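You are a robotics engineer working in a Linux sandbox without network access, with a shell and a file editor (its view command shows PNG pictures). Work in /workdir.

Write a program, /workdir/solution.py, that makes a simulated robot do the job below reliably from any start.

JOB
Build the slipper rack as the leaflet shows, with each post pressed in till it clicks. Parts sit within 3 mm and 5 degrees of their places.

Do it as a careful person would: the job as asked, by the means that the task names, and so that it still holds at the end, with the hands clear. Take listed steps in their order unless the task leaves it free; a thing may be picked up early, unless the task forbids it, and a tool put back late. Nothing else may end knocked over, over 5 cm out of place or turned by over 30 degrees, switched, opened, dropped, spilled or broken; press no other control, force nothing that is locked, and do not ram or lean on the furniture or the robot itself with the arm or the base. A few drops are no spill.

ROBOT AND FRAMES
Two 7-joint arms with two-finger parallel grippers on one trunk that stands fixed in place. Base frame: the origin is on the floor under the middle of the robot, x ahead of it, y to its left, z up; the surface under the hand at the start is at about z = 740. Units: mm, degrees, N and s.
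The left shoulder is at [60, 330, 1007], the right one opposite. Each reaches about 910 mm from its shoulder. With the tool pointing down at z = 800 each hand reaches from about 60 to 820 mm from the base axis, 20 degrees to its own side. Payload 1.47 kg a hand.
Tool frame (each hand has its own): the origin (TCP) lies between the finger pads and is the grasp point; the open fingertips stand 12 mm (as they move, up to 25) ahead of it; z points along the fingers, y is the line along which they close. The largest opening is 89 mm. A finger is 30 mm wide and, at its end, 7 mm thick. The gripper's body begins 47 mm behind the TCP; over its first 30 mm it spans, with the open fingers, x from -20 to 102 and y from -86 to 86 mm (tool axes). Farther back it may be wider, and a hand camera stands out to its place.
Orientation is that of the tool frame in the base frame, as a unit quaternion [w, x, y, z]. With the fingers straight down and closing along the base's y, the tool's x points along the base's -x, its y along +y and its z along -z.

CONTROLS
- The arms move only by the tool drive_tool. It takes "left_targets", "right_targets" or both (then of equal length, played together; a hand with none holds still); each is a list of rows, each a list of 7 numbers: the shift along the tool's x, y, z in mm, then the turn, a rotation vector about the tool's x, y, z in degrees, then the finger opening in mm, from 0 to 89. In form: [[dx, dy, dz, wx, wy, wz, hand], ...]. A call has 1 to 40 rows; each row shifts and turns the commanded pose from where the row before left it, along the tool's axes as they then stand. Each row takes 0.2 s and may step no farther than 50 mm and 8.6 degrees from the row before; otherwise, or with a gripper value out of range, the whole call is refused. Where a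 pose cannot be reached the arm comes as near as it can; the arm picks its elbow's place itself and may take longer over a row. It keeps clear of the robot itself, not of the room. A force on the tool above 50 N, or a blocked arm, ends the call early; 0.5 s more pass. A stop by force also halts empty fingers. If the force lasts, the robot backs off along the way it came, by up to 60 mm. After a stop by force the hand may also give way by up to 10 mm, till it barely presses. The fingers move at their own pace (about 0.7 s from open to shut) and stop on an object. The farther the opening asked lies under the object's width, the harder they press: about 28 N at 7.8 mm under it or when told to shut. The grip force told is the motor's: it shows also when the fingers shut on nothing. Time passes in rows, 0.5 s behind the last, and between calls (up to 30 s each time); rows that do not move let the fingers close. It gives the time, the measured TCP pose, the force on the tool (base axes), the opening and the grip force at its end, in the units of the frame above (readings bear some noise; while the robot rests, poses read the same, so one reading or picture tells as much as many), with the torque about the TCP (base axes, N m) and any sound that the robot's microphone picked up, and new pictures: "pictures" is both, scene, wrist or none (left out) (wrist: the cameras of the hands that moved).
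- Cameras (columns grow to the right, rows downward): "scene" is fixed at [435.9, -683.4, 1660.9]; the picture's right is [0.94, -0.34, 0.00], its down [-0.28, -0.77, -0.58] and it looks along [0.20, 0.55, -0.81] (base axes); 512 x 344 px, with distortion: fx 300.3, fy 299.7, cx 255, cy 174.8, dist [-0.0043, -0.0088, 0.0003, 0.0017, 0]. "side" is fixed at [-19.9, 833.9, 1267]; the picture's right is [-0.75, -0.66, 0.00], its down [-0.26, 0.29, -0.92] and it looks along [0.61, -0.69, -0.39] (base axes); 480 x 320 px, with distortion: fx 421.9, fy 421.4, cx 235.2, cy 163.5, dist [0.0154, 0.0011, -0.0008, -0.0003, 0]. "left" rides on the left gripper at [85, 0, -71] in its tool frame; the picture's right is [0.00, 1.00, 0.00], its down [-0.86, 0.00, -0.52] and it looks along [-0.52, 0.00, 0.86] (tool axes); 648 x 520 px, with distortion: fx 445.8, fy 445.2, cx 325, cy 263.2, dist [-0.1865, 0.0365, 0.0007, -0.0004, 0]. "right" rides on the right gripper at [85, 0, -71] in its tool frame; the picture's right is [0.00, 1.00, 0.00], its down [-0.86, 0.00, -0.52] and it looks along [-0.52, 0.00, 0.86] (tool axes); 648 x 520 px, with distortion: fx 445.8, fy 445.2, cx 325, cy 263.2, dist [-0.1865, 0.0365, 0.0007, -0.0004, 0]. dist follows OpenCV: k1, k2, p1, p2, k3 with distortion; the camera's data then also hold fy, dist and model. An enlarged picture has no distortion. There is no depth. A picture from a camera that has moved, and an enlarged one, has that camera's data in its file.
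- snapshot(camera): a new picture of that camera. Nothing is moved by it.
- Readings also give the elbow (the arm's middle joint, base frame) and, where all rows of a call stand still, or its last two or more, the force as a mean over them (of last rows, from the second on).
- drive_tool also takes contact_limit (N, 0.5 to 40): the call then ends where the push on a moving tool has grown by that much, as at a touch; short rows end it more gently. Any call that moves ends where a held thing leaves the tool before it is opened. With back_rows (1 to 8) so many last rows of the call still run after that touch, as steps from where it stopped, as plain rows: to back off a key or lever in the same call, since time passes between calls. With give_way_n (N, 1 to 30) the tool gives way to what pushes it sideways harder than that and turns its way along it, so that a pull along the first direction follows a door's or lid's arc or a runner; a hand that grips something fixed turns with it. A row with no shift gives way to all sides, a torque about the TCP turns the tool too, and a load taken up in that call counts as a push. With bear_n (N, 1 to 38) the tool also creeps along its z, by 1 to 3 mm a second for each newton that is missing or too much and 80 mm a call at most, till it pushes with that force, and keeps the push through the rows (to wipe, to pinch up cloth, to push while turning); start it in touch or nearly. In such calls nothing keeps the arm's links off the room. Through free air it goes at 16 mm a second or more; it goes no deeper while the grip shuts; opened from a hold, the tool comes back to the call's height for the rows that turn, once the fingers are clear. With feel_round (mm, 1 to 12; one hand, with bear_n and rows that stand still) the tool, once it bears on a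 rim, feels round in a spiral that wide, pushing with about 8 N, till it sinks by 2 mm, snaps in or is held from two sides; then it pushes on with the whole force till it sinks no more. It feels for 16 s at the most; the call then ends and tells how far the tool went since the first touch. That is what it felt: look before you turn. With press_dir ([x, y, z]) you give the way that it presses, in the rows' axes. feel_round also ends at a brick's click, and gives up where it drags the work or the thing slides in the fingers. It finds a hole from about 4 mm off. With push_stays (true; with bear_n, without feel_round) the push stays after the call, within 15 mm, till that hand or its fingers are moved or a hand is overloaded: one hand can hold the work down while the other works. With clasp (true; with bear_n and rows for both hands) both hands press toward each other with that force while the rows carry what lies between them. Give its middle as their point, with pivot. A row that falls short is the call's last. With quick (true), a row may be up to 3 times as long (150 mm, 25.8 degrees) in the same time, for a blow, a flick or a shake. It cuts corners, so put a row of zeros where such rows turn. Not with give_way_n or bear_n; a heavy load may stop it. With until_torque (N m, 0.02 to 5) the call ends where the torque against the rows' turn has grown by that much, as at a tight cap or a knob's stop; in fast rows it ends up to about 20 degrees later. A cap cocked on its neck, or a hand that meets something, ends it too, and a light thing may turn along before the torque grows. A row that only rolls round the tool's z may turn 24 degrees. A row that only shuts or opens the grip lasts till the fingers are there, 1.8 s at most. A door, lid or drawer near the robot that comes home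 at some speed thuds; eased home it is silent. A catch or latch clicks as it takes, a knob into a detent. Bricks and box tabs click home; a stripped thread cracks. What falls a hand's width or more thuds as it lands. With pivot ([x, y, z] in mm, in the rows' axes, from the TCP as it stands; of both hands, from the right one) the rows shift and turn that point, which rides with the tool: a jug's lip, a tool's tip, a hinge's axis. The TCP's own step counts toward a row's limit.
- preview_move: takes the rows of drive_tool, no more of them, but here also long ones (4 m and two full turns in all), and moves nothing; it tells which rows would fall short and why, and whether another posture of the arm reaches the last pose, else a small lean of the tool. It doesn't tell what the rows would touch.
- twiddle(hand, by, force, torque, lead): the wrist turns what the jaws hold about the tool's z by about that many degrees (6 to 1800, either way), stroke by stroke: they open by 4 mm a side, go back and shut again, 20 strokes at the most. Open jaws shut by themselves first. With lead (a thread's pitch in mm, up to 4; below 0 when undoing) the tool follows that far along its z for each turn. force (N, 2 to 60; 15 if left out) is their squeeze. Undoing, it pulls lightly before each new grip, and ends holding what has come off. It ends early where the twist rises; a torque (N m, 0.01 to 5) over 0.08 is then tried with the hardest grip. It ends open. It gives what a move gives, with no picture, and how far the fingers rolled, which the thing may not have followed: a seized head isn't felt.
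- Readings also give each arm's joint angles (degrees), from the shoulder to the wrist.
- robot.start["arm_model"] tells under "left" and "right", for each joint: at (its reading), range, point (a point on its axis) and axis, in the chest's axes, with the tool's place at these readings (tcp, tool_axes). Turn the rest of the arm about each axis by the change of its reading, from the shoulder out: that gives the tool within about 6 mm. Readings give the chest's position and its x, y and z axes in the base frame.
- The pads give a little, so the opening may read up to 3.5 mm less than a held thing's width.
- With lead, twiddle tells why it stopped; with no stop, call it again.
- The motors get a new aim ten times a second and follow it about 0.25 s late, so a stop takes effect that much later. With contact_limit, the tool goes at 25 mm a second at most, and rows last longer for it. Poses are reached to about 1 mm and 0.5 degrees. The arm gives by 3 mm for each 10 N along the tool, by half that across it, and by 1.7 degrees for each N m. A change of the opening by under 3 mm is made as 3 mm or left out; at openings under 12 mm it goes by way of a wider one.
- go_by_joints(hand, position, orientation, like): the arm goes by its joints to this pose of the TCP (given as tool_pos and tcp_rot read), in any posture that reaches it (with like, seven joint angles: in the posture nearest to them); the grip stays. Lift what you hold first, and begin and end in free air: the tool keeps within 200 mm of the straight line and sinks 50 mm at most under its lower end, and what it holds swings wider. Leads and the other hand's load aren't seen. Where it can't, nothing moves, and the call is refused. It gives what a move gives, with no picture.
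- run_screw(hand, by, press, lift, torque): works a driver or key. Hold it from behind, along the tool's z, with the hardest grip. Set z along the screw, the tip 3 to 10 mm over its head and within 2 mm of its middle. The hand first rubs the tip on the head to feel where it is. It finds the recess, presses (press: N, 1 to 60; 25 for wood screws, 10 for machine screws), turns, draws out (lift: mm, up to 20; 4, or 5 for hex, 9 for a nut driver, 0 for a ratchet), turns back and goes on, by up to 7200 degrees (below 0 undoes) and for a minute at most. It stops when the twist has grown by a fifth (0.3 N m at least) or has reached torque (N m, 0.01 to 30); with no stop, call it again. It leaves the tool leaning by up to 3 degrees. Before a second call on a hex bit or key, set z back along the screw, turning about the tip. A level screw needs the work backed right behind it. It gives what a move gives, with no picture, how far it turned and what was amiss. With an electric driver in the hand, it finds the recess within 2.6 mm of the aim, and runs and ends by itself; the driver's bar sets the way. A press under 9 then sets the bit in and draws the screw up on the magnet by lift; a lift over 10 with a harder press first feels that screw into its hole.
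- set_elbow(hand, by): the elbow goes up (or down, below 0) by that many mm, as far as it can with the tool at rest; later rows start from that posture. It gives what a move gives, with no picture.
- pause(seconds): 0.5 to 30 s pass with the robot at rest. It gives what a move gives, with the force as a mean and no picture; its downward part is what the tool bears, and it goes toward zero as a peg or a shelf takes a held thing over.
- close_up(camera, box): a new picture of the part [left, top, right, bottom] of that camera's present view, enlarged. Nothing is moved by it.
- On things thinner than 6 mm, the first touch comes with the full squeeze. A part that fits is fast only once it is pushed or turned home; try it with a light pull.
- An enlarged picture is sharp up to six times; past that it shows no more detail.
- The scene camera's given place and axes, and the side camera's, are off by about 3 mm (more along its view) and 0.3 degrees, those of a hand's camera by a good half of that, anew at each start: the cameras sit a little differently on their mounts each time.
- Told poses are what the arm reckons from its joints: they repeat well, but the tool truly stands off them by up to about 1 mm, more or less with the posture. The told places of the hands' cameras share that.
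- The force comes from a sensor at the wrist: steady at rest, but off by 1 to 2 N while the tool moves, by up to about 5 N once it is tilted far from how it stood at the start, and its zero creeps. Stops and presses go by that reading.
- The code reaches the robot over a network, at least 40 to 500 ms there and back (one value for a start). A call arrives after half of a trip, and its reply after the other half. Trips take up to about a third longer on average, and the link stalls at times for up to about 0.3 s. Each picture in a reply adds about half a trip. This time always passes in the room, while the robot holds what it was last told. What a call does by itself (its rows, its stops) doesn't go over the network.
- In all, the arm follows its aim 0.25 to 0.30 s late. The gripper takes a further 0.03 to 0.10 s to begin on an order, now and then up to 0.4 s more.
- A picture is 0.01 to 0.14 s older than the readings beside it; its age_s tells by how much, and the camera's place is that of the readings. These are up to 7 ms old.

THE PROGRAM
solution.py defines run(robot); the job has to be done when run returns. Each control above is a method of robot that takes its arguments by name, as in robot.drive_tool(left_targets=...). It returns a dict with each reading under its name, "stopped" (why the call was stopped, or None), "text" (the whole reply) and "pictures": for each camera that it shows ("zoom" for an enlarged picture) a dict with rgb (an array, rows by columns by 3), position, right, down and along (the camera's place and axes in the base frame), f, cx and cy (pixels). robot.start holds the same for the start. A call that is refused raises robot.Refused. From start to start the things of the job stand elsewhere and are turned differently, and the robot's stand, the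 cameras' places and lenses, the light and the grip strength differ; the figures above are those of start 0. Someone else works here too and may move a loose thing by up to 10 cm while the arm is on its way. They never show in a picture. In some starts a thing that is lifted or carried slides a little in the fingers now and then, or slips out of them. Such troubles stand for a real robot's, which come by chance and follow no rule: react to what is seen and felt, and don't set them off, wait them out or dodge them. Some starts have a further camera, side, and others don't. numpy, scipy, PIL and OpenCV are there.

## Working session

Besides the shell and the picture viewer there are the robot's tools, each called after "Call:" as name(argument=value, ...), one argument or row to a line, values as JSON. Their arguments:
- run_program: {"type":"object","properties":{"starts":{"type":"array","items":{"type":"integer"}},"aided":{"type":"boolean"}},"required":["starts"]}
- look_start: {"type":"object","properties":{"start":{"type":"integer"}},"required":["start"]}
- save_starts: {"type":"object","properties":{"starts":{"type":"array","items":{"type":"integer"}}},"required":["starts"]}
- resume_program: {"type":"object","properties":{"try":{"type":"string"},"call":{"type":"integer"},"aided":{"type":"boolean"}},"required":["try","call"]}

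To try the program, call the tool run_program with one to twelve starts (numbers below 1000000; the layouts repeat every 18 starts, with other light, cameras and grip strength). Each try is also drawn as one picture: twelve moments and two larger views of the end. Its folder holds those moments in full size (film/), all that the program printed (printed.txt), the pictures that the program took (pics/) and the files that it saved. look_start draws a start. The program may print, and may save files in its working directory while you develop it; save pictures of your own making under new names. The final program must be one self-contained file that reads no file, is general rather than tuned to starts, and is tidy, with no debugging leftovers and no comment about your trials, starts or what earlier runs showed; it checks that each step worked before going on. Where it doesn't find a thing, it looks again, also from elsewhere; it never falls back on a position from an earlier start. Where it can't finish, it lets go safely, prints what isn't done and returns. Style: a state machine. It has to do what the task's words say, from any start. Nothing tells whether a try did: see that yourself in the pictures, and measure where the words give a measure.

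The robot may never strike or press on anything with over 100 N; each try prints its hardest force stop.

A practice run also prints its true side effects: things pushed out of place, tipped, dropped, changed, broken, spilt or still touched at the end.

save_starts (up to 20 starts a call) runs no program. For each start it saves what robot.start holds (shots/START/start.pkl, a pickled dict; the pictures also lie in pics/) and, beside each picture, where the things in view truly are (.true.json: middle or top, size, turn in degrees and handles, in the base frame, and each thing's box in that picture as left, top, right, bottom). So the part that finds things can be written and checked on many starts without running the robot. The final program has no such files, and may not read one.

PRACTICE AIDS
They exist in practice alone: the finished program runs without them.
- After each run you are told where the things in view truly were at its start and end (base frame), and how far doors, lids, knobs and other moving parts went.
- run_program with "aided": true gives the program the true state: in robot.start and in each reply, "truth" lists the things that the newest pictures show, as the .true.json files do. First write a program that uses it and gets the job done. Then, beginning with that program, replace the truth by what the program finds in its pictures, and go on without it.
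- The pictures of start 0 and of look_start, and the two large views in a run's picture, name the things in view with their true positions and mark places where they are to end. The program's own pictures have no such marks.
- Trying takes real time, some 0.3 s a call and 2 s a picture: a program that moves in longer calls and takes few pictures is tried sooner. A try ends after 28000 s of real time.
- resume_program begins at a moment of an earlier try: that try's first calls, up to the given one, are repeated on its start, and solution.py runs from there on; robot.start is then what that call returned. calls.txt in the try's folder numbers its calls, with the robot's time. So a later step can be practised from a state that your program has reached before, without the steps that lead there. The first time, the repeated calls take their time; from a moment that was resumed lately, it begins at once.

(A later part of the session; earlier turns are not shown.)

```bash
cd /workdir; cat src/a_geometry.py src/b_parts.py src/c_vision.py
```

```text
"""Builds the slipper rack in the leaflet's order.

The left hand sets posts and side pieces, the right hand lays rods. Parts are found by fitting
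their outlines to the hand cameras' pictures; each joint is pressed until it clicks.
Units are mm, degrees and N, in the robot's base frame unless said otherwise.
"""
import copy
import functools
import itertools

import cv2
import numpy as np
from scipy.optimize import least_squares
from scipy.spatial.transform import Rotation

# ---------------------------------------------------------------------------------------------
# Geometry
# ---------------------------------------------------------------------------------------------

X, Y, Z = np.eye(3)


def turn(vector):
    return Rotation.from_rotvec(vector, degrees=True).as_matrix()


def turn_vector(matrix):
    return Rotation.from_matrix(matrix).as_rotvec(degrees=True)


def squared(matrix):
    """The nearest true rotation."""
    return Rotation.from_matrix(matrix).as_matrix()


def wrap(angle, period=360):
    return (angle + period / 2) % period - period / 2


def direction(angle):
    angle = np.radians(angle)
    return np.stack([np.cos(angle), np.sin(angle), 0 * angle], -1)


def bearing(vector):
    return np.degrees(np.arctan2(vector[1], vector[0]))


def length(vector):
    return np.linalg.norm(vector, axis=-1)


def unit(vector):
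    return vector / np.maximum(length(vector), 1e-9)[..., None]


def angle_between(a, b):
    return np.degrees(np.arctan2(length(np.cross(a, b)), np.dot(a, b)))


def turn_onto(a, b):
    """The smallest turn that lays direction a onto direction b, as a rotation vector."""
    return unit(np.cross(a, b)) * angle_between(a, b)


class Pose:
    """A rigid transform; `pose @ other` chains poses or maps points."""

    def __init__(self, p=(0, 0, 0), R=np.eye(3)):
        self.p, self.R = np.array(p, float), R

    def __matmul__(self, other):
        if isinstance(other, Pose):
            return Pose(self.R @ other.p + self.p, self.R @ other.R)
        return np.asarray(other, float) @ self.R.T + self.p

    def inverse(self):
        return Pose(-self.R.T @ self.p, self.R.T)

    def shifted(self, shift):
        return Pose(self.p + shift, self.R)

    def changed(self, change):
        """Shifted by change[:3] and turned about its origin by change[3:], in the outer axes."""
        return Pose(self.p + change[:3], turn(change[3:]) @ self.R)

    @property
    def yaw(self):
        return bearing(self.R[:, 0])


def level(p, yaw=0.0):
    return Pose(p, turn(yaw * Z))


def spread(low, high, spacing):
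    """Points at the middles of equal stretches of about this spacing."""
    count = max(1, int(round((high - low) / spacing)))
    return low + (np.arange(count) + 0.5) * (high - low) / count


def span(half, spacing):
    return np.linspace(-half, half, int(np.ceil(2 * half / spacing)) + 1)


def grid(*axes):
    return np.stack(np.meshgrid(*axes, indexing="ij"), -1).reshape(-1, len(axes))


def slab(origin, rays, half):
    with np.errstate(divide="ignore", invalid="ignore"):
        a, b = (-half - origin) / rays, (half - origin) / rays
    return np.fmin(a, b), np.fmax(a, b)


class Box:
    def __init__(self, xs, ys, zs, colour=None):
        bounds = np.array([xs, ys, zs], float)
        self.pose, self.half = Pose(bounds.mean(1)), np.ptp(bounds, axis=1) / 2
        self.colour = colour

    def distance(self, points):
        over = np.abs(points - self.pose.p) - self.half
        return length(np.maximum(over, 0)) + np.minimum(over.max(-1), 0)

    def entry(self, eye, rays):
        """How far each ray goes before it enters the solid; infinite where it misses."""
        near, far = slab(eye - self.pose.p, rays, self.half)
        near, far = near.max(1), far.min(1)
        return np.where((near < far) & (far > 0), near, np.inf)

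    def edges(self, eye, spacing):
        """Points on the edges, with the edges' directions."""
        points, tangents = [], []
        for axis, half in enumerate(self.half):
            axes = [[-h, h] for h in self.half]
            axes[axis] = spread(-half, half, spacing)
            points.append(grid(*axes))
            tangents.append(np.tile(np.eye(3)[axis], (len(points[-1]), 1)))
        return self.pose @ np.vstack(points), np.vstack(tangents)

    def skin(self, spacing):
        points = grid(*(span(h, spacing) for h in self.half))
        return self.pose @ points[(np.abs(points) > self.half - 1e-6).any(1)]


class Cylinder:
    def __init__(self, start, end, radius, colour=None):
        start, end = np.array(start, float), np.array(end, float)
        self.pose = Pose((start + end) / 2, turn(turn_onto(Z, end - start)))
        self.half, self.radius, self.colour = length(end - start) / 2, radius, colour

    def distance(self, points):
        local = (points - self.pose.p) @ self.pose.R
        side, end = length(local[..., :2]) - self.radius, np.abs(local[..., 2]) - self.half
        return np.hypot(np.maximum(side, 0), np.maximum(end, 0)) + np.minimum(np.maximum(side, end), 0)

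    def entry(self, eye, rays):
        """How far each ray goes before it enters the solid; infinite where it misses."""
        eye, rays = (eye - self.pose.p) @ self.pose.R, rays @ self.pose.R
        a, b = (rays[:, :2] ** 2).sum(1) + 1e-12, rays[:, :2] @ eye[:2]
        square = b * b - a * (eye[:2] @ eye[:2] - self.radius ** 2)
        root = np.sqrt(np.maximum(square, 0))
        near, far = slab(eye[2], rays[:, 2], self.half)
        near, far = np.maximum(near, (-b - root) / a), np.minimum(far, (-b + root) / a)
        return np.where((near < far) & (far > 0), near, np.inf)

    def edges(self, eye, spacing):
        """Points on the rims and on the flanks as seen from the eye, with their directions."""
        eye = (eye - self.pose.p) @ self.pose.R
        angles = spread(0, 2 * np.pi, spacing / self.radius)
        graze = np.arccos(min(1.0, self.radius / max(length(eye[:2]), 1e-6)))
        rims = grid(angles, [-self.half, self.half])
        flanks = grid(np.arctan2(eye[1], eye[0]) + np.array([-graze, graze]),
                      spread(-self.half, self.half, 2 * spacing))
        round_rims = np.c_[-np.sin(rims[:, 0]), np.cos(rims[:, 0]), np.zeros(len(rims))]
        tangents = np.vstack([round_rims, np.tile(Z, (len(flanks), 1))])
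        return self.at(np.vstack([rims, flanks])), tangents @ self.pose.R.T

    def skin(self, spacing):
        return self.at(grid(np.radians(np.arange(0, 360, 45)), span(self.half, spacing)))

    def at(self, angle_and_height):
        angle, height = angle_and_height.T
        return self.pose @ np.c_[self.radius * np.cos(angle), self.radius * np.sin(angle), height]


class Shape:
    """A union of solids, in its own frame."""

    def __init__(self, name, solids):
        self.name, self.solids = name, solids
        self.colours = {solid.colour for solid in solids}
        self.skin = np.vstack([solid.skin(9.0) for solid in solids])

    def distance(self, points):
        return np.min([solid.distance(points) for solid in self.solids], axis=0)

    def entry(self, eye, rays):
        return np.min([solid.entry(eye, rays) for solid in self.solids], axis=0)


class Body:
    """A shape at a pose."""

    def __init__(self, shape, pose):
        self.shape, self.pose = shape, pose

    def skin(self):
        return self.pose @ self.shape.skin

    def distance(self, points):
        return self.shape.distance(self.pose.inverse() @ points)

    def moved(self, motion):
        return Body(self.shape, motion @ self.pose)

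    def entry(self, eye, rays):
        return self.shape.entry(self.pose.inverse() @ eye, rays @ self.pose.R)


def skins(bodies):
    return np.vstack([np.zeros((0, 3)), *(body.skin() for body in bodies)])


# ---------------------------------------------------------------------------------------------
# The parts. A part's z points up as it stands in the rack, and its x runs along its length.
# ---------------------------------------------------------------------------------------------

TABLE_Z = 740.0
HALF_LENGTH, HALF_WIDTH = 150.0, 75.0       # from the rack's middle to its posts
BOSS_RADIUS = 13.5
BASE_HEIGHT, BASE_ROD_HEIGHT = 26.0, 15.0
POST_LENGTH, PEG_LENGTH = 112.0, 17.0
TEAL_HEIGHT, BAR_HEIGHT = 42.0, 28.0
POST_IN_SIDE = 20.0                         # how deep a post's top sits in a side piece
ROD_HALF, ROD_RADIUS = 154.0, 6.5
SHINE_RADIUS = 3.8                          # a rod's flanks mirror the table, so only this much of it stands out
ROD_IN_SIDE = 23.5                          # height of a rod's axis over a side piece's underside
NOTCHES = (-42.0, 0.0, 42.0)
SIGNS = (-1, 1)


def upright(x, y, low, high, radius, colour):
    return Cylinder((x, y, low), (x, y, high), radius, colour)


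def side_piece(colour, boss):
    """Its origin is under its middle, and its notches open towards +y. A boss is a list of heights and radii."""
    blocks = [(-64, -49.2), (-34.8, -7.2), (7.2, 34.8), (49.2, 64)]
    return Shape(colour, [upright(s * HALF_WIDTH, 0, 0, *size, colour) for s in SIGNS for size in boss]
                 + [Box((-64, 64), (-8.5, -4.8), (5, BAR_HEIGHT), colour),
                    Box((-64, 64), (-8.5, 8.5), (5, ROD_IN_SIDE - ROD_RADIUS), colour)]
                 + [Box(xs, (-8.5, 8.5), (5, BAR_HEIGHT), colour) for xs in blocks])


CORNERS = [(sx * HALF_LENGTH, sy * HALF_WIDTH) for sx in SIGNS for sy in SIGNS]
BASE = Shape("base", [upright(x, y, 0, BASE_HEIGHT, BOSS_RADIUS, "black") for x, y in CORNERS]
             + [upright(x, y, 0, 8, 14.5, "black") for x, y in CORNERS]
             + [Box((s * HALF_LENGTH - 8, s * HALF_LENGTH + 8), (-64, 64), (6, 24), "black") for s in SIGNS]
             + [Cylinder((-142, y, BASE_ROD_HEIGHT), (142, y, BASE_ROD_HEIGHT), ROD_RADIUS, None) for y in NOTCHES])
POST = Shape("post", [upright(0, 0, 0, 2, 5.5, "black"),
                      upright(0, 0, 2, PEG_LENGTH, 7.0, "black"),
                      upright(0, 0, PEG_LENGTH, PEG_LENGTH + 4, 9.5, "black"),
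                      upright(0, 0, PEG_LENGTH + 4, POST_LENGTH - 1.2, 9.5, "steel"),
                      upright(0, 0, POST_LENGTH - 0.1, POST_LENGTH, 8.6, "cap")])
POST_SHINE = Shape("post", [*POST.solids[:3], upright(0, 0, PEG_LENGTH + 4, POST_LENGTH - 1.2, 5.5, "steel")])
ROD = Shape("rod", [Cylinder((-ROD_HALF, 0, 0), (ROD_HALF, 0, 0), ROD_RADIUS)])
ROD_SHINE = Shape("rod", [Cylinder((-ROD_HALF, 0, 0), (ROD_HALF, 0, 0), SHINE_RADIUS, "steel")])
TEAL = side_piece("teal", [(TEAL_HEIGHT, BOSS_RADIUS)])
PINK = side_piece("pink", [(BAR_HEIGHT - 4, BOSS_RADIUS), (BAR_HEIGHT - 1, BOSS_RADIUS - 1.5)])
SIDE_PIECES = (TEAL, PINK)

HOLDER = Shape("holder", [Box((-100, 100), (-42, 42), (0, 22), "wood")])
HOLDER_SLOTS = [(x, y, 3.0) for x in (-75, -25, 25, 75) for y in (-25, 25)]
CRADLE = Shape("cradle", [Box((s * 104 - 10, s * 104 + 10), (-125, 125), (0, 15)) for s in SIGNS])
CRADLE_SLOTS = [(0.0, y, 22.0) for y in (-100, -60, -20, 20, 60, 100)]
ROD_ROW = Shape("rods", [Cylinder((-ROD_HALF, y, z), (ROD_HALF, y, z), SHINE_RADIUS, "steel")
                         for _, y, z in CRADLE_SLOTS])

# For each part: its shape as it stands out when it lies on the table, and its main colour.
LOOKS = {POST: (POST_SHINE, "steel"), ROD: (ROD_SHINE, "steel"), TEAL: (TEAL, "teal"), PINK: (PINK, "pink")}
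# For each part: the point that the fingers close on, how far before it the TCP stands, and its width there.
GRIPS = {BASE: ((0, 0, BASE_ROD_HEIGHT), 13, 13), POST: ((0, 0, POST_LENGTH - 22), 9, 19), ROD: ((0, 0, 0), 8, 13),
         TEAL: ((0, 0, 16), 12, 17), PINK: ((0, 0, 16), 12, 17)}
TOPS = {POST: POST_LENGTH, ROD: ROD_RADIUS, TEAL: BAR_HEIGHT, PINK: BAR_HEIGHT}
DEPTHS = {POST: PEG_LENGTH, ROD: BAR_HEIGHT - ROD_IN_SIDE + ROD_RADIUS, TEAL: POST_IN_SIDE, PINK: POST_IN_SIDE}


def stands(part):
    return part.pose.R[2, 2] > 0.8


def long_axis(part):
    return part.pose.R[:, 2 if part.shape is POST else 0]


def middle_of(shape):
    looks, colour = LOOKS[shape]
    return np.mean([solid.pose.p for solid in looks.solids if solid.colour == colour], axis=0)


def lying(shape, frame):
    """The pose of a part that is turned so and rests on a level top, with its middle over the origin."""
    return Pose(frame @ middle_of(shape) * (-1, -1, 0) - (shape.skin @ frame[2]).min() * Z, frame)


def ways_to_lie(shape):
    if shape is POST:
        return [lying(POST, turn(yaw * Z) @ turn(90 * Y)) for yaw in (0, 180)]
    return [lying(shape, turn(roll * X)) for roll in ((0,) if shape is ROD else (0, 180, 90, -90))]


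def roll_of(piece):
    """How far a side piece is rolled about its length from standing, to the nearest quarter turn."""
    return 90 * round(bearing(piece.pose.R[2, :0:-1]) / 90)


def tier(socket_top, side):
    """Three of the leaflet's steps: posts, side pieces and rods, each with its place in the base's frame."""
    foot = socket_top - PEG_LENGTH
    deck = foot + POST_LENGTH - POST_IN_SIDE
    return [[Body(POST, Pose((x, y, foot))) for x, y in CORNERS],
            [Body(side, level((s * HALF_LENGTH, 0, deck), s * 90)) for s in SIGNS],
            [Body(ROD, Pose((0, y, deck + ROD_IN_SIDE))) for y in NOTCHES]]


LOWER_TIER = tier(BASE_HEIGHT, TEAL)
STEPS = LOWER_TIER + tier(LOWER_TIER[1][0].pose.p[2] + TEAL_HEIGHT, PINK)
PLACES = [place for step in STEPS for place in step]


def fingertip_reach(opening):
    """How far the fingertips stand ahead of the TCP."""
    return np.sqrt(55.0 ** 2 - (opening / 2 - 8.2) ** 2) - 29.6


def fingers(opening):
    tip, solids = fingertip_reach(opening), []
    for side in SIGNS:
        for out, zs in (((0, 7), (-17, 0)), ((0, 15), (-40, -17)), ((0, 27), (-52, -40)),
                        ((0, 42), (-62, -52)), ((0, 52), (-95, -62))):
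            solids.append(Box((-16, 16), side * (opening / 2 + np.array(out)), tip + np.array(zs)))
    return solids


@functools.lru_cache(maxsize=None)
def hand_shape(opening):
    return Shape("hand", fingers(opening) + [
        Box((-32, 32), (-53, 53), (-150, -44)),         # body
        Box((-61, -30), (-20, 20), (-115, -76)),        # box on the body's back
        Box((73, 109), (-18, 18), (-97, -58)),          # camera
        Box((30, 85), (-6, 6), (-125, -85)),            # camera's strut
        Cylinder((0, 0, -295), (0, 0, -150), 46)])      # wrist


# ---------------------------------------------------------------------------------------------
# Seeing
# ---------------------------------------------------------------------------------------------

CAMERA_MOUNT = Pose((85, 0, -71), turn(31.16 * -Y) @ turn(90 * Z))
CAMERA_SLANT = 31.0

# For each colour: weights for red, green and blue, the table being (1, 1, 1), and the weighted
# sum above which a pixel has the colour.
COLOURS = {"black": ((-0.33, -0.34, -0.33), -0.48),
           "teal": ((-1.0, 0.95, -0.27), -0.13),
           "pink": ((0.5, -1.0, 0.5), 0.14),
           "wood": ((1.0, 0.0, -1.0), 0.16),
           "steel": ((-0.5, -0.5, 1.0), 0.07),
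           "cap": ((-0.3, -0.5, 1.0), 0.26)}


def colour_excess(image, colour):
    """How much each pixel has of a colour; above 0 where it has that colour."""
    weights, threshold = COLOURS[colour]
    return image @ np.float32(weights) - np.float32(threshold)


def has_colour(image, colour):
    if colour == "teal":        # its edges are told by their darkness too, but its patches by their hue alone
        return image @ np.float32([-1, 0.5, 0.5]) > 0.16
    return colour_excess(image, colour) > 0


def tint(colours):
    return np.log(colours[..., [0, 2]] / colours[..., 1:2])


def table_colour(rgb, usual):
    """The table's colour in a picture. Without a usual colour for this camera, the table must fill most of it."""
    pixels = cv2.blur(rgb.astype(np.float32), (5, 5))[::4, ::4].reshape(-1, 3) + 1
    light = pixels.mean(1)
    pixels = pixels[light > 0.7 * np.percentile(light, 90)]
    if usual is None:
        usual = np.median(pixels, axis=0)
    alike = length(tint(pixels) - tint(usual)) < 0.07
    return np.median(pixels[alike], axis=0) if alike.sum() > 200 else usual


def sample(image, pixels):
    pixels = pixels.astype(np.float32)
    flat = pixels.reshape(-1, 2)
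    width = 1024
    padded = np.zeros((-(-len(flat) // width) * width, 2), np.float32)
    padded[:len(flat)] = flat
    values = cv2.remap(image, padded.reshape(-1, width, 2), None, cv2.INTER_LINEAR, borderMode=cv2.BORDER_REPLICATE)
    return values.reshape(len(padded), -1)[:len(flat)].reshape(pixels.shape[:-1] + image.shape[2:])


class Calibration:
    """How a hand's camera sits off its told place, and how the hand is tilted against its told pose."""

    def __init__(self, change=np.zeros(8)):
        self.mount = CAMERA_MOUNT @ Pose().changed(change[:6])
        self.tilt = turn(np.r_[change[6:8], 0])

    def true(self, told):
        return Pose(told.p, self.tilt @ told.R)

    def told(self, true):
        return Pose(true.p, self.tilt.T @ true.R)


class View:
    """A hand camera's picture, with the hand's pose and what the fingers hide of it."""

    def __init__(self, picture, calibration, opening, usual_colour):
        axes = np.array([picture[key] for key in ("right", "down", "along")], float).T
        self.told = Pose(picture["position"], squared(axes)) @ CAMERA_MOUNT.inverse()
        self.calibrate(calibration)
        self.focal = np.array([picture["f"], picture.get("fy", picture["f"])])
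        self.centre = np.array([picture["cx"], picture["cy"]])
        self.distortion = np.array(picture.get("dist", np.zeros(5)), float)
        self.rgb = picture["rgb"]
        self.size = np.array(self.rgb.shape[1::-1])
        self.table_colour = table_colour(self.rgb, usual_colour)
        self.image = self.rgb.astype(np.float32) / self.table_colour.astype(np.float32)
        self.hidden = np.zeros(self.rgb.shape[:2], np.float32)
        self.channels = {}
        for solid in fingers(opening):
            self.cover(self.tool @ solid.pose @ grid(*([-h - 1.5, h + 1.5] for h in solid.half)))

    def calibrate(self, calibration):
        self.tool = calibration.true(self.told)
        self.camera = self.tool @ calibration.mount

    def project(self, points, camera=None):
        local = (camera or self.camera).inverse() @ points
        x, y = np.clip(np.moveaxis(local[..., :2] / np.maximum(local[..., 2:], 1e-3), -1, 0), -1.6, 1.6)
        k1, k2, p1, p2, k3 = self.distortion
        r2 = x * x + y * y
        gain = 1 + r2 * (k1 + r2 * (k2 + r2 * k3))
        bent = np.stack([x * gain + 2 * p1 * x * y + p2 * (r2 + 2 * x * x),
                         y * gain + p1 * (r2 + 2 * y * y) + 2 * p2 * x * y], -1)
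        return bent * self.focal + self.centre

    def rays(self, pixels):
        matrix = np.array([[self.focal[0], 0, self.centre[0]], [0, self.focal[1], self.centre[1]], [0, 0, 1]])
        flat = cv2.undistortPointsIter(np.array(pixels, float).reshape(-1, 1, 2), matrix, self.distortion,
                                       None, None, (cv2.TERM_CRITERIA_COUNT, 12, 0)).reshape(-1, 2)
        return unit(np.c_[flat, np.ones(len(flat))]) @ self.camera.R.T

    def cover(self, points, margin=0):
        hull = cv2.convexHull(self.project(points).astype(np.int32))
        cv2.fillConvexPoly(self.hidden, hull, 1)
        if margin:
            cv2.polylines(self.hidden, [hull], True, 1, 2 * margin)

    def without(self, bodies, margin=3):
        """The same view, with the bodies blanked out by so many pixels around them."""
        view = copy.copy(self)
        view.hidden = self.hidden.copy()
        for body in bodies:
            for solid in body.shape.solids:
                view.cover(body.pose @ solid.skin(40.0), margin)
        return view

    def shows(self, pixels, margin=3):
        inside = ((pixels >= margin) & (pixels < self.size - 1 - margin)).all(-1)
        return inside & (sample(self.hidden, pixels) < 0.01)

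    def unblocked(self, points, blockers):
        """Which points no body stands in front of."""
        rays, free = unit(points - self.camera.p), np.ones(len(points), bool)
        for body in blockers:
            free &= body.entry(self.camera.p, rays) > length(points - self.camera.p) - 2.0
        return free

    def channel(self, colour):
        if colour not in self.channels:
            self.channels[colour] = colour_excess(self.image, colour)
        return self.channels[colour]

    def outline(self, body, colour, blockers):
        """Visible points on the outline of a body's solids of one colour, with outward normals in the picture."""
        solids = [solid for solid in body.shape.solids if solid.colour == colour]
        eye = body.pose.inverse() @ self.camera.p
        spacing = np.clip(3.0 * length(eye) / self.focal[0], 0.8, 3.0)
        points, tangents = (np.vstack(part) for part in zip(*(solid.edges(eye, spacing) for solid in solids)))
        pixels = self.project(body.pose @ points)
        along = self.project(body.pose @ (points + 0.05 * tangents)) - pixels
        keep = self.shows(pixels) & (length(along) > 1e-4)
        points, pixels, normals = points[keep], pixels[keep], unit(along[keep])[:, ::-1] * (1, -1)
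        if not len(points):
            return points, pixels, normals

        def covered(offset):
            rays = self.rays(pixels + offset * normals) @ body.pose.R
            return np.isfinite(np.min([solid.entry(eye, rays) for solid in solids], axis=0))

        ahead, behind = covered(0.3), covered(-0.3)
        normals = normals * np.where(ahead, -1, 1)[:, None]
        keep = (ahead != behind) & ~covered(3.0) & self.shows(pixels + 4 * normals, 0)
        points, pixels, normals = points[keep], pixels[keep], normals[keep]
        keep = self.unblocked(body.pose @ points, [body, *blockers])
        return points[keep], pixels[keep], normals[keep]

    def nearest_edges(self, colour, pixels, normals, reach):
        """How far along each normal the colour ends, and whether it clearly does so."""
        steps = np.arange(-reach - 2, reach + 2.01, 0.5)
        path = pixels[:, None] + steps[:, None] * normals[:, None]
        profile = cv2.GaussianBlur(sample(self.channel(colour), path), (5, 1), 1.0)
        inner, outer = profile[:, :-8], profile[:, 8:]
        drop = profile[:, 2:-6] - profile[:, 6:-2]
        fitting = (inner > -0.02) & (outer < 0.6 * inner + 0.02) & self.shows(path[:, 8:], 0)
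        best = np.argmax(drop * fitting * (1 - 0.4 * (steps[4:-4] / reach) ** 2), axis=1)
        best = np.clip(best, 1, drop.shape[1] - 2)
        rows = np.arange(len(best))
        before, peak, after = (drop[rows, best + k] for k in (-1, 0, 1))
        fraction = np.clip(0.5 * (before - after) / np.minimum(before - 2 * peak + after, -1e-6), -1, 1)
        return steps[4:-4][best] + 0.5 * fraction, fitting[rows, best] & (peak > 0.035)


class Edges:
    """A body's outline in one view, matched to the picture's edges."""

    def __init__(self, view, body, colour, blockers, reach):
        self.view = view
        points, pixels, normals = view.outline(body, colour, blockers)
        self.expected = len(points)
        offsets, found = np.zeros(0), np.zeros(0, bool)
        if self.expected:
            offsets, found = view.nearest_edges(colour, pixels, normals, reach)
        self.points, self.normals = body.pose @ points[found], normals[found]
        self.pixels = pixels[found] + offsets[found, None] * self.normals
        self.doubt = np.hypot(0.65, 0.15 * view.focal[0] / length(self.points - view.camera.p))

    def misses(self, motion, bloom=0.0, camera=None):
        """How far the edges lie off the outline once the body has moved so, as a multiple of their doubt."""
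        outside = ((self.pixels - self.view.project(motion @ self.points, camera)) * self.normals).sum(1)
        return (outside - bloom) / self.doubt


def presence(views, body, colour, blockers):
    """The share of a body's outline that shows where it should, in the view that shows the most of it."""
    edges = [Edges(view, body, colour, blockers, 4) for view in views]
    return max(len(edge.points) / max(edge.expected, 12) for edge in edges)


def overlap(views, body, colours):
    """How well a body's silhouette agrees with the patches of its colours around it, from 0 to 1."""
    both = either = 0
    for view in views:
        near = np.zeros(view.hidden.shape, np.uint8)
        hull = cv2.convexHull(view.project(body.skin()).astype(np.int32))
        cv2.polylines(cv2.fillConvexPoly(near, hull, 1), [hull], True, 1, 20)
        rows, columns = np.nonzero((near > 0) & (view.hidden == 0))
        if len(rows):
            rays = view.rays(np.c_[columns, rows])
            inside = np.isfinite(body.entry(view.camera.p, rays))
            coloured = np.any([has_colour(view.image[rows, columns], colour) for colour in colours], axis=0)
            both, either = both + (inside & coloured).sum(), either + (inside | coloured).sum()
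    return both / max(1, either)


def solve(misses, spreads, first, worth):
    """The change that makes the misses least, given how far each of its numbers may be off (0: not at all).

    Neighbouring edges err together, so all of them count only as much as `worth` independent ones.
    """
    spreads = np.array(spreads, float)
    free = spreads > 0

    def expand(scaled):
        change = np.zeros(len(spreads))
        change[free] = scaled * spreads[free]
        return change

    def cost(scaled):
        miss = misses(expand(scaled))
        weight = min(1.0, worth / max(1, len(miss)))
        return np.r_[np.sign(miss) * np.sqrt(weight * np.log1p((miss / cost.scale) ** 2)), scaled]

    scaled = first[free] / spreads[free]
    for cost.scale in (4.0, 1.0):
        scaled = least_squares(cost, scaled, method="lm", max_nfev=40 * len(scaled)).x
    return expand(scaled)


class Fit:
    """The pose at which a rigid group of bodies matches the views best.

    The bodies stand where they are thought to be, and so does `frame`, which rides with them. `spreads` tells
    how far they may be shifted and turned from there, along and about the frame's axes.
    """

    def __init__(self, views, bodies, colours, frame, spreads, blockers=(), reach=10):
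        def motion(change):
            return frame @ Pose().changed(change[:6]) @ frame.inverse()

        def misses(change):
            further = motion(change) @ self.motion.inverse()
            return np.concatenate([edge.misses(further, change[6]) for edge in self.edges])

        frame = Pose(frame.p, squared(frame.R))
        self.motion, self.change = Pose(), np.zeros(7)
        for search in (reach, reach / 2 + 1, 4, 3):
            moved = [body.moved(self.motion) for body in bodies]
            self.edges = [Edges(view, body, colour, [*moved, *blockers], search)
                          for view in views for body in moved for colour in colours if colour in body.shape.colours]
            self.change = solve(misses, [*spreads, 0.4], self.change, 60)
            self.matched = int((np.abs(misses(self.change)) < 1.8).sum())
            self.motion = motion(self.change)
        self.pose = self.motion @ frame
        self.share = self.matched / max(1, sum(edge.expected for edge in self.edges))

    def good(self, share=0.6, matched=40):
        return self.share >= share and self.matched >= matched


def calibrate(views, base):
    """A hand's calibration from several views of the base, and the share of the edges that it explains."""
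    def base_at(change):
        return base.changed(np.r_[change[8:10], 0, 0, 0, change[10]])

    def misses(change):
        trial, motion = Calibration(change), base_at(change) @ pose.inverse()
        return np.concatenate([edge.misses(motion, change[11], trial.true(edge.view.told) @ trial.mount)
                               for edge in edges])

    change = np.zeros(12)
    for search in (14, 8, 6, 4, 3):
        pose = base_at(change)
        for view in views:
            view.calibrate(Calibration(change))
        edges = [Edges(view, Body(BASE, pose), "black", (), search) for view in views]
        change = solve(misses, [1, 1, 1, 0.1, 0.1, 0.1, 0.2, 0.2, 5, 5, 2, 0.2], change, 2000)
    return Calibration(change), (np.abs(misses(change)) < 2.2).sum() / max(1, sum(edge.expected for edge in edges))
```

```bash
cd /workdir; cat src/d_finding.py src/e_arm.py
```

```text
# ---------------------------------------------------------------------------------------------
# Finding things on the table
# ---------------------------------------------------------------------------------------------

CELL = 2.0
MAP_X, MAP_Y = np.arange(260, 1100, CELL), np.arange(-720, 880, CELL)
MAP_CORNER = np.array([MAP_X[0], MAP_Y[0]])
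FLAT = (6, 6, 0, 0, 0, 3)       # spreads for a thing that rests on the table
NOTCHED = 0.1                   # the least notch contrast of a side piece that stands


def disc(radius):
    size = 2 * int(radius / CELL) + 1
    return cv2.getStructuringElement(cv2.MORPH_ELLIPSE, (size, size))


def opened(mask, radius):
    return cv2.morphologyEx(mask.astype(np.uint8), cv2.MORPH_OPEN, disc(radius)) > 0


def largest_patch(mask):
    count, labels, stats, _ = cv2.connectedComponentsWithStats(mask.astype(np.uint8))
    if count < 2:
        return np.zeros(mask.shape, bool)
    return labels == 1 + np.argmax(stats[1:, cv2.CC_STAT_AREA])


def cells_of(points):
    return (points[..., 1::-1] - MAP_CORNER[::-1]) / CELL


def footprint(bodies, margin):
    mask = np.zeros((len(MAP_X), len(MAP_Y)), np.uint8)
    for body in bodies:
        cv2.fillConvexPoly(mask, cv2.convexHull(cells_of(body.skin()).round().astype(np.int32)), 1)
    return cv2.dilate(mask, disc(margin)) > 0


def room_in(mask):
    """For each cell, how far the mask reaches around it."""
    return cv2.distanceTransform(mask.astype(np.uint8), cv2.DIST_L2, 5) * CELL


class TopView:
    """Views laid onto a level plane at some height over the table, as if seen from straight above."""

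    def __init__(self, views, height):
        points = grid(MAP_X, MAP_Y, [TABLE_Z + height])
        total, weights = np.zeros((len(points), 3), np.float32), np.zeros(len(points), np.float32)
        for view in views:
            pixels = view.project(points)
            steepness = unit(view.camera.p - points)[:, 2]
            weight = (view.shows(pixels) * steepness ** 30).astype(np.float32)
            total += sample(view.image, pixels) * weight[:, None]
            weights += weight
        size = (len(MAP_X), len(MAP_Y))
        self.seen = (weights > 1e-12).reshape(size)
        self.image = (total / np.maximum(weights, 1e-12)[:, None]).reshape(*size, 3)

    def coloured(self, colour):
        return self.seen & has_colour(self.image, colour)

    def bare(self):
        """Where the table top itself shows."""
        image = np.log(cv2.blur(self.image, (3, 3)) + 1e-3)
        tint = length(image[..., [0, 2]] - image[..., 1:2])
        even = cv2.morphologyEx(image[..., 1], cv2.MORPH_GRADIENT, disc(4)) < 0.12
        return largest_patch(opened((tint < 0.09) & (image[..., 1] > -0.4) & even, 6))

    def table(self):
        """The table top, with what stands on it."""
        bare, hull = self.bare().astype(np.uint8), np.zeros(self.seen.shape, np.uint8)
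        if bare.any():
            cv2.fillConvexPoly(hull, cv2.convexHull(cv2.findNonZero(bare)), 1)
        hull = cv2.dilate(hull, disc(6)) > 0
        return hull & self.short_of_edge(hull, 180) & self.short_of_edge(hull, 90)

    def short_of_edge(self, hull, heading):
        """The cells short of the first long, straight edge towards a heading; the floor may look like the table."""
        image = np.log(cv2.blur(self.image, (3, 3)) + 0.05)
        step = length(cv2.morphologyEx(image, cv2.MORPH_GRADIENT, disc(2))) > 0.06
        cells = (cv2.dilate(hull.astype(np.uint8), disc(14)) > 0) & (room_in(self.seen) > 8)
        if not (hull.any() and cells.any()):
            return hull
        points = grid(MAP_X, MAP_Y, [0]).reshape(*hull.shape, 3)
        points -= points[hull].mean(0)
        edges = []
        for slant in np.arange(-6, 6.1, 0.5):
            lines = np.maximum(0, points[cells] @ direction(heading + slant) / CELL).astype(int)
            stepped, counts = np.bincount(lines, step[cells]), np.bincount(lines)
            shares = stepped / np.maximum(counts, 200)
            edges += [(line * CELL, shares[line], slant) for line in np.flatnonzero(shares > 0.8) if line * CELL > 150]
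        if not edges:
            return hull
        first = min(edges)[0]
        distance, _, slant = max((edge for edge in edges if edge[0] < first + 10), key=lambda edge: edge[1])
        return points @ direction(heading + slant) < distance

    def matches(self, body, colour, within, count, least):
        """Turned and shifted copies of a body at the origin that cover its colour best, the best first."""
        solids = [solid for solid in body.shape.solids if solid.colour == colour]
        skin = body.pose @ np.vstack([solid.skin(9.0) for solid in solids])
        half = int(length(skin[:, :2]).max() / CELL) + 8
        steps = np.arange(-half, half + 1) * CELL
        points = body.pose.inverse() @ grid(steps, steps, [skin[:, 2].mean()])
        distance = np.min([solid.distance(points) for solid in solids], axis=0).reshape(len(steps), -1)
        inside, ring = distance < 0, (distance > 5) & (distance < 13)
        template = (inside / inside.sum() - ring / ring.sum()).astype(np.float32)
        mask = (self.coloured(colour) & within).astype(np.float32)
        yaws = np.arange(0, 180, 3.0)
        scores = np.array([cv2.filter2D(mask, -1, cv2.warpAffine(
            template, cv2.getRotationMatrix2D((half, half), yaw, 1), template.shape), borderType=cv2.BORDER_CONSTANT)
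            for yaw in yaws])
        best, found = scores.max(0), []
        while len(found) < count and best.max() > least:
            row, column = np.unravel_index(best.argmax(), best.shape)
            place = level((MAP_X[row], MAP_Y[column], 0), yaws[scores[:, row, column].argmax()])
            found.append(body.moved(place))
            best[footprint(found[-1:], 14)] = 0
        return found


def notch_contrast(views, pose):
    """How much more a side piece's notches show on its +y side than on the other; near 0 where it has fallen over."""
    steps = []
    for view, notch in itertools.product(views, NOTCHES):
        pixels = view.project(pose @ grid(notch + np.array([-12, -3, 0, 3, 12]), [-6.2, 6.2], [BAR_HEIGHT]))
        if view.shows(pixels).all():
            colours = np.log(sample(view.image, pixels) + 0.05).reshape(5, 2, 3)
            steps.append(np.minimum(length(colours[1:4] - (colours[0] + colours[4]) / 2).mean(0), 0.5) @ SIGNS)
    return np.mean(steps or 0.0)


def facing_right_way(views, pose):
    return pose if notch_contrast(views, pose) > 0 else pose @ level((0, 0, 0), 180)


def by_its_end(view, rod):
    """A rod's pose, shifted along the rod to where its shine ends at the end that is nearer to the camera."""
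    side = np.sign((rod.inverse() @ view.camera.p)[0])
    steps, angles = np.arange(-20, 20.1, 0.25), np.radians(np.arange(-50, 51, 10))
    points = np.array([[(side * (ROD_HALF - 0.8 + step), ROD_RADIUS * np.sin(angle), ROD_RADIUS * np.cos(angle))
                        for angle in angles] for step in steps])
    shine = sample(view.channel("steel"), view.project(rod @ points)).mean(1)
    drop = shine[:-6] - shine[6:]
    if drop.max() < 0.06:
        raise Trouble("the rod's end is not to be seen")
    return rod @ Pose((side * steps[3:-3][drop.argmax()], 0, 0))


def best_views(views, point):
    """The view that looks most steeply onto a point, as a list."""
    showing = [view for view in views if view.shows(view.project(point + grid([-40, 40], [-40, 40], [0]))).all()]
    return sorted(showing or views, key=lambda view: -unit(view.camera.p - point)[2])[:1]


def find(views, top, shape, colour, within, count, least):
    """Up to so many bodies of a shape that stand on the table."""
    found = top.matches(Body(shape, level((0, 0, TABLE_Z))), colour, within, count, least)
    for body in found:
        near = best_views(views, body.pose.p)
        body.pose = Fit(near, [body], [colour], body.pose, FLAT, reach=8).pose
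        if shape in SIDE_PIECES:
            body.pose = facing_right_way(near, body.pose)
    return found


def find_lying(top, shape, within, count):
    """Up to so many parts that may lie any way, roughly where they show in a top view."""
    looks, colour = LOOKS[shape]
    found = top.matches(Body(looks, ways_to_lie(shape)[0].shifted(TABLE_Z * Z)), colour, within, count, 0.2)
    return [Body(shape, body.pose) for body in found]


def measure_stray(views, part, others):
    """The pose of a part that lies any way and at any height, from two views."""
    shape, (looks, colour) = part.shape, LOOKS[part.shape]
    colours, within = looks.colours, footprint([part], 70)
    blanked = [view.without(others) for view in views]

    def agreement(height):
        return np.all([within, *(TopView([view], height).coloured(colour) for view in blanked)], axis=0).sum()

    height = max(range(10, int(views[0].camera.p[2] - TABLE_Z) - 200, 12), key=agreement)
    found = find_lying(TopView(blanked, height), shape, within, 1)
    if not found:
        raise Trouble(f"the {shape.name} is not where it was")
    spot = found[0].pose @ ways_to_lie(shape)[0].inverse()
    fits = []
    for way in ways_to_lie(shape):
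        pose = spot.shifted(max(0, height - (way @ middle_of(shape))[2] - 10) * Z) @ way
        fit = Fit(views, [Body(looks, pose)], colours, Pose(pose @ middle_of(shape), spot.R), (6, 6, 8, 0, 6, 3), others)
        fits.append((fit, fit.motion @ pose))
    fit, pose = max(fits, key=lambda result: overlap(blanked, Body(looks, result[1]), colours))
    if not fit.good(0.4):
        raise Trouble(f"it is not clear how the {shape.name} lies")
    if shape in SIDE_PIECES and abs(pose.R[2, 2]) > 0.7:
        (_, standing), (_, upside_down) = fits[:2]
        return facing_right_way(views, standing) if abs(notch_contrast(views, standing)) > NOTCHED else upside_down
    return pose


def is_taken(view, body, table):
    """Whether a view shows some part where a body is to stand."""
    top = TopView([view], 14)
    parts = np.any([top.coloured(colour) for colour in ("teal", "pink", "black")], axis=0)
    return (opened(parts, 4) & footprint([body], 10) & (room_in(table) > 14)).sum() * CELL ** 2 > 60


def find_leaflet(views, table, known):
    """Steps around the leaflet, the large thing on the table that is no part of the kit and leans away."""
    strange = table & ~footprint(known, 20)
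    tops = [TopView([view], 0) for view in views]
    strange &= np.any([top.seen for top in tops], axis=0) & ~np.any([top.bare() for top in tops], axis=0)
    patch = np.argwhere(largest_patch(opened(strange, 30))) * CELL + MAP_CORNER
    if len(patch) * CELL ** 2 < 8000:
        return []
    foot, steps = patch[:, 0].min(), []
    for step in range(4):
        ys = patch[patch[:, 0] < foot + 30 * step + 60, 1]
        steps.append(Box((foot + 30 * step, foot + 200), (ys.min(), ys.max()), (68 * step, 68 * (step + 1))))
    return [Body(Shape("leaflet", steps), Pose(TABLE_Z * Z))]


# ---------------------------------------------------------------------------------------------
# The arms
# ---------------------------------------------------------------------------------------------

TOOL_LENGTH, WRIST_OFFSET, FOREARM, ARM_LENGTH = 247.0, 76.0, 351.0, 648.0
MOST_TWIST = 145.0      # of the hand, from the heading at which its camera is farthest from the shoulder
OPEN, SHUT = 89.0, 0.0
ROWS_IN_CALL = 40


class Trouble(Exception):
    """A step did not go as it should."""


def hand_frame(heading, pitch=0.0, roll=0.0):
    """Fingers down, camera towards the heading; with pitch, the fingers point towards the heading too."""
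    return turn(heading * Z) @ turn(-pitch * Y) @ turn(roll * X) @ np.diag([1.0, -1.0, -1.0])


def heading_and_lean(frame):
    lean = turn_onto(-Z, frame[:, 2])
    return bearing((turn(-lean) @ frame)[:, 0]), lean


def backed_off(pose, distance):
    return pose @ Pose((0, 0, -distance))


def eye_at(point, heading=0.0):
    """The hand's pose at which its camera looks straight down from a point."""
    frame = hand_frame(heading, CAMERA_SLANT)
    return Pose(point - frame @ CAMERA_MOUNT.p, frame)


class Arm:
    def __init__(self, robot, side):
        self.robot, self.side = robot, side
        self.sign = 1 if side == "left" else -1
        self.shoulder = np.array([60.0, 330.0 * self.sign, 1007.0])
        self.calibration = Calibration()
        self.grip = OPEN        # the opening asked for
        self.held = None        # the held part, in the tool's frame
        self.clicked = False
        self.table_colour = None
        self.read(robot.start)

    # What the arm can reach

    def wrist(self, points, axes):
        flange = points - TOOL_LENGTH * axes
        back = self.shoulder - flange
        return flange + WRIST_OFFSET * unit(back - axes * (back * axes).sum(-1, keepdims=True))

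    def slack(self, points, axes):
        """How much farther the arm could stretch with the TCP at these points and the fingers along these axes."""
        return ARM_LENGTH - length(self.wrist(points, axes) - self.shoulder)

    def outward(self, point):
        return bearing(point - self.shoulder)

    def twist(self, pose):
        return wrap(heading_and_lean(pose.R)[0] - self.outward(backed_off(pose, TOOL_LENGTH / 2).p))

    def strain(self, pose):
        """How awkward it is to work at a pose and a little above it; infinite where it cannot be done."""
        slack, twist = self.slack(pose.p + np.outer([0, 40], Z), pose.R[:, 2]).min(), abs(self.twist(pose))
        lean = angle_between(pose.R[:, 2], -Z)
        if slack < 10 or twist > MOST_TWIST or lean > 44 and (twist > 115 or self.wrist_bend(pose) < 20):
            return np.inf
        return max(0, 40 - slack) * 0.7 + max(0, twist - 100) * 0.2 + twist * 0.02 + lean

    def wrist_bend(self, pose):
        """The least angle between forearm and fingers while the hand leans over into a pose, with the elbow up."""
        bends = []
        for share in (0.4, 0.6, 0.8, 1.0):
            axis = turn(share * turn_onto(-Z, pose.R[:, 2])) @ -Z
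            reach = self.wrist(pose.p, axis) - self.shoulder
            cosine = (FOREARM ** 2 + reach @ reach - (ARM_LENGTH - FOREARM) ** 2) / (2 * FOREARM * length(reach))
            forearm = turn(np.degrees(np.arccos(min(1, cosine))) * unit(np.cross(Z, reach))) @ reach
            bends.append(angle_between(forearm, axis))
        return min(bends)

    def within_reach(self, pose):
        inward = -direction(self.outward(pose.p))
        for pull in range(0, 400, 5):
            if self.slack(pose.p + pull * inward, pose.R[:, 2]) > 10:
                break
        return pose.shifted(pull * inward)

    def clearance(self, pose, opening, obstacles, held=None):
        """The least gap between the arm at a pose, with what it holds, and the table or the obstacles' points."""
        hand, local = hand_shape(opening), pose.inverse() @ obstacles
        gaps = [40.0, (pose @ hand.skin)[:, 2].min() - TABLE_Z + 5]
        near = local[(np.abs(local - (25, 0, -130)) < (125, 135, 195)).all(1)]
        if len(near):
            gaps.append(hand.distance(near).min())
        wrist = self.wrist(pose.p, pose.R[:, 2])
        high = obstacles[obstacles[:, 2] > min(wrist[2], self.shoulder[2]) - 100]
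        if len(high):
            elbow = (wrist + self.shoulder) / 2 + 60 * Z
            gaps.append(Cylinder(wrist, elbow, 1).distance(high).min() - 60)
        if held:
            skin = held.skin()
            near = local[((local > skin.min(0) - 30) & (local < skin.max(0) + 30)).all(1)]
            gaps.append((pose @ skin)[:, 2].min() - TABLE_Z + 5)
            if len(near):
                gaps.append(held.distance(near).min())
        return min(gaps)

    # Talking to the robot

    def read(self, reply):
        w, x, y, z = reply[f"{self.side}_tcp_rot"]
        self.told = Pose(reply[f"{self.side}_tool_pos"], Rotation.from_quat([x, y, z, w]).as_matrix())
        self.force = np.array(reply[f"{self.side}_contact_force"], float)
        self.opening = reply[f"{self.side}_gripper_width"]
        joints = reply[f"{self.side}_joint angles"]
        self.winding, self.wrist_angle = abs(joints[2]), self.sign * joints[6]
        self.stopped = reply.get("stopped")
        heard = [line for line in reply.get("text", "").splitlines() if "heard" in line]
        self.clicked |= any("snap" in line or "click" in line for line in heard)

    @property
    def pose(self):
        return self.calibration.true(self.told)

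    def call(self, steps, **options):
        rows = [[*map(float, step), self.grip] for step in steps]
        return self.order(self.robot.drive_tool, **{f"{self.side}_targets": rows}, **options)

    def order(self, control, **arguments):
        try:
            reply = control(**arguments)
        except self.robot.Refused as refusal:
            raise Trouble(f"the robot refused a move ({refusal})") from None
        self.read(reply)
        if self.held and self.opening < GRIPS[self.held.shape][2] - 5:
            name, self.held = self.held.shape.name, None
            raise Trouble(f"the {name} slipped out of the fingers")
        return reply

    def rest(self, rows=2, **options):
        return self.call(np.zeros((rows, 6)), **options)

    def set_grip(self, opening):
        self.grip = float(opening)
        self.rest(1)

    def look(self):
        picture = self.rest(pictures="wrist")["pictures"][self.side]
        view = View(picture, self.calibration, round(self.opening), self.table_colour)
        self.told = view.told
        if self.table_colour is None:
            self.table_colour = view.table_colour
        return view

    def look_from(self, pose, bodies, opening=None):
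        """Takes a picture from a pose, or from as far above it as the bodies demand."""
        obstacles, width = skins(bodies), round(self.opening if opening is None else opening)
        for height in range(0, 300, 15):
            eye = self.within_reach(pose.shifted(height * Z))
            if self.clearance(eye, width, obstacles, self.held) > 4:
                break
        self.travel(eye, bodies, opening)
        return self.look()

    # Moving

    def trace(self, corners, step=32.0):
        """Poses along straight lines from the present pose, turning the way that keeps the wrist off its limit."""
        def state(pose, near):
            heading, lean = heading_and_lean(pose.R)
            twist = self.twist(pose)
            return np.r_[pose.p, lean, self.outward(pose.p) + wrap(heading - twist - self.outward(pose.p))
                         + near + wrap(twist - near)]

        poses, last = [], state(self.pose, self.wrist_angle)
        for index, corner in enumerate(corners):
            unturned = index == 0 and length(turn_vector(corner.R @ self.pose.R.T)) < 5
            new = state(corner, self.wrist_angle if unturned else 0)
            count = int(np.ceil(max(length(new[:3] - last[:3]) / step, length(new[3:] - last[3:]) / 7, 1e-6)))
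            for now in np.linspace(last, new, count + 1)[1:]:
                poses.append(Pose(now[:3], turn(now[3:6]) @ hand_frame(now[6])))
            last = new
        return poses

    def follow(self, poses, settle=0, **options):
        """Drives through the poses; tells whether nothing stopped it."""
        told = [self.told, *map(self.calibration.told, poses)]
        steps = [a.inverse() @ b for a, b in zip(told, told[1:])]
        steps = [np.r_[step.p, turn_vector(step.R)] for step in steps] + [np.zeros(6)] * settle
        for first in range(0, len(steps), ROWS_IN_CALL):
            self.call(steps[first:first + ROWS_IN_CALL], **options)
            if self.stopped:
                return False
        return True

    def slide(self, *corners, step=16.0):
        """Moves in straight lines through free air."""
        if not self.follow(self.trace(corners, step), settle=1):
            raise Trouble(f"the {self.side} hand was stopped on its way")

    def rise(self, height):
        self.slide(self.within_reach(self.pose.shifted(height * Z)))

    def feel(self, goal, limit, step=2.0):
        """Moves slowly to the goal, or until the push against the hand has grown by the limit."""
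        return self.follow(self.trace([goal], step), contact_limit=limit)

    def bear(self, force, rows):
        """Pushes straight down with a force, giving way to all sides."""
        self.rest(rows, bear_n=force, give_way_n=1.5, press_dir=[*map(float, -Z @ self.told.R)])

    def wiggle(self, shift):
        """Shifts to and fro, keeping up its push."""
        self.call(np.outer([1, 0, 0, -1, -1, 0, 0, 1, 0], np.r_[shift @ self.told.R, 0, 0, 0]))

    def travel(self, goal, bodies, opening=None):
        if self.winding > 90:
            self.park(bodies)
        self.grip = self.grip if opening is None else float(opening)
        self.cross(goal, bodies)

    def cross(self, goal, bodies):
        """Goes up, across and down to the goal, as low as keeps the arm well clear of the bodies."""
        obstacles, width = skins(bodies), round(self.opening if self.held else max(self.opening, self.grip))

        def gap(poses):
            return min(self.clearance(pose, width, obstacles, self.held) for pose in poses)

        start, routes = self.pose, []
        at_ends = min(gap([start, goal]), 10) - 1
        for height in max(start.p[2], goal.p[2]) + np.array([0, 25, 50, 80, 110, 150, 200, 260, 330]):
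            up, over = (self.within_reach(pose.shifted((height - pose.p[2]) * Z)) for pose in (start, goal))
            poses = self.trace([up, over, goal])
            across = [pose for pose in poses if pose.p[2] > height - 1]
            routes.append((min(gap(across) - 20, gap(poses) - at_ends), poses))
            if routes[-1][0] >= 0:
                break
        shortfall, poses = max(routes, key=lambda route: route[0])
        if shortfall < 0 and gap(poses) < min(at_ends, 2):
            raise Trouble(f"the {self.side} hand has no free way")
        if not self.follow(poses, settle=1):
            raise Trouble(f"the {self.side} hand was stopped on its way")
        for _ in range(2):
            if length(self.pose.p - goal.p) > 1.5 or length(turn_vector(self.pose.R @ goal.R.T)) > 0.6:
                self.slide(goal)
        if length(self.pose.p - goal.p) > 8:
            raise Trouble(f"the {self.side} hand cannot get to its goal")

    def park(self, bodies):
        """Goes aside. The upper arm stands upright there, so it can unwind while the hand stays where it is."""
        goal = Pose((480, 540 * self.sign, 1060), hand_frame(25 * self.sign))
        if length(self.pose.p - goal.p) > 20 or self.winding > 45:
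            self.cross(goal, bodies)
        if self.winding > 45:
            x, y, z, w = map(float, Rotation.from_matrix(goal.R).as_quat())
            self.order(self.robot.go_by_joints, hand=self.side, position=goal.p.tolist(), orientation=[w, x, y, z],
                       like=[-25.0, 10.0, 0.0, 100.0, 0.0, 75.0, 0.0])
```

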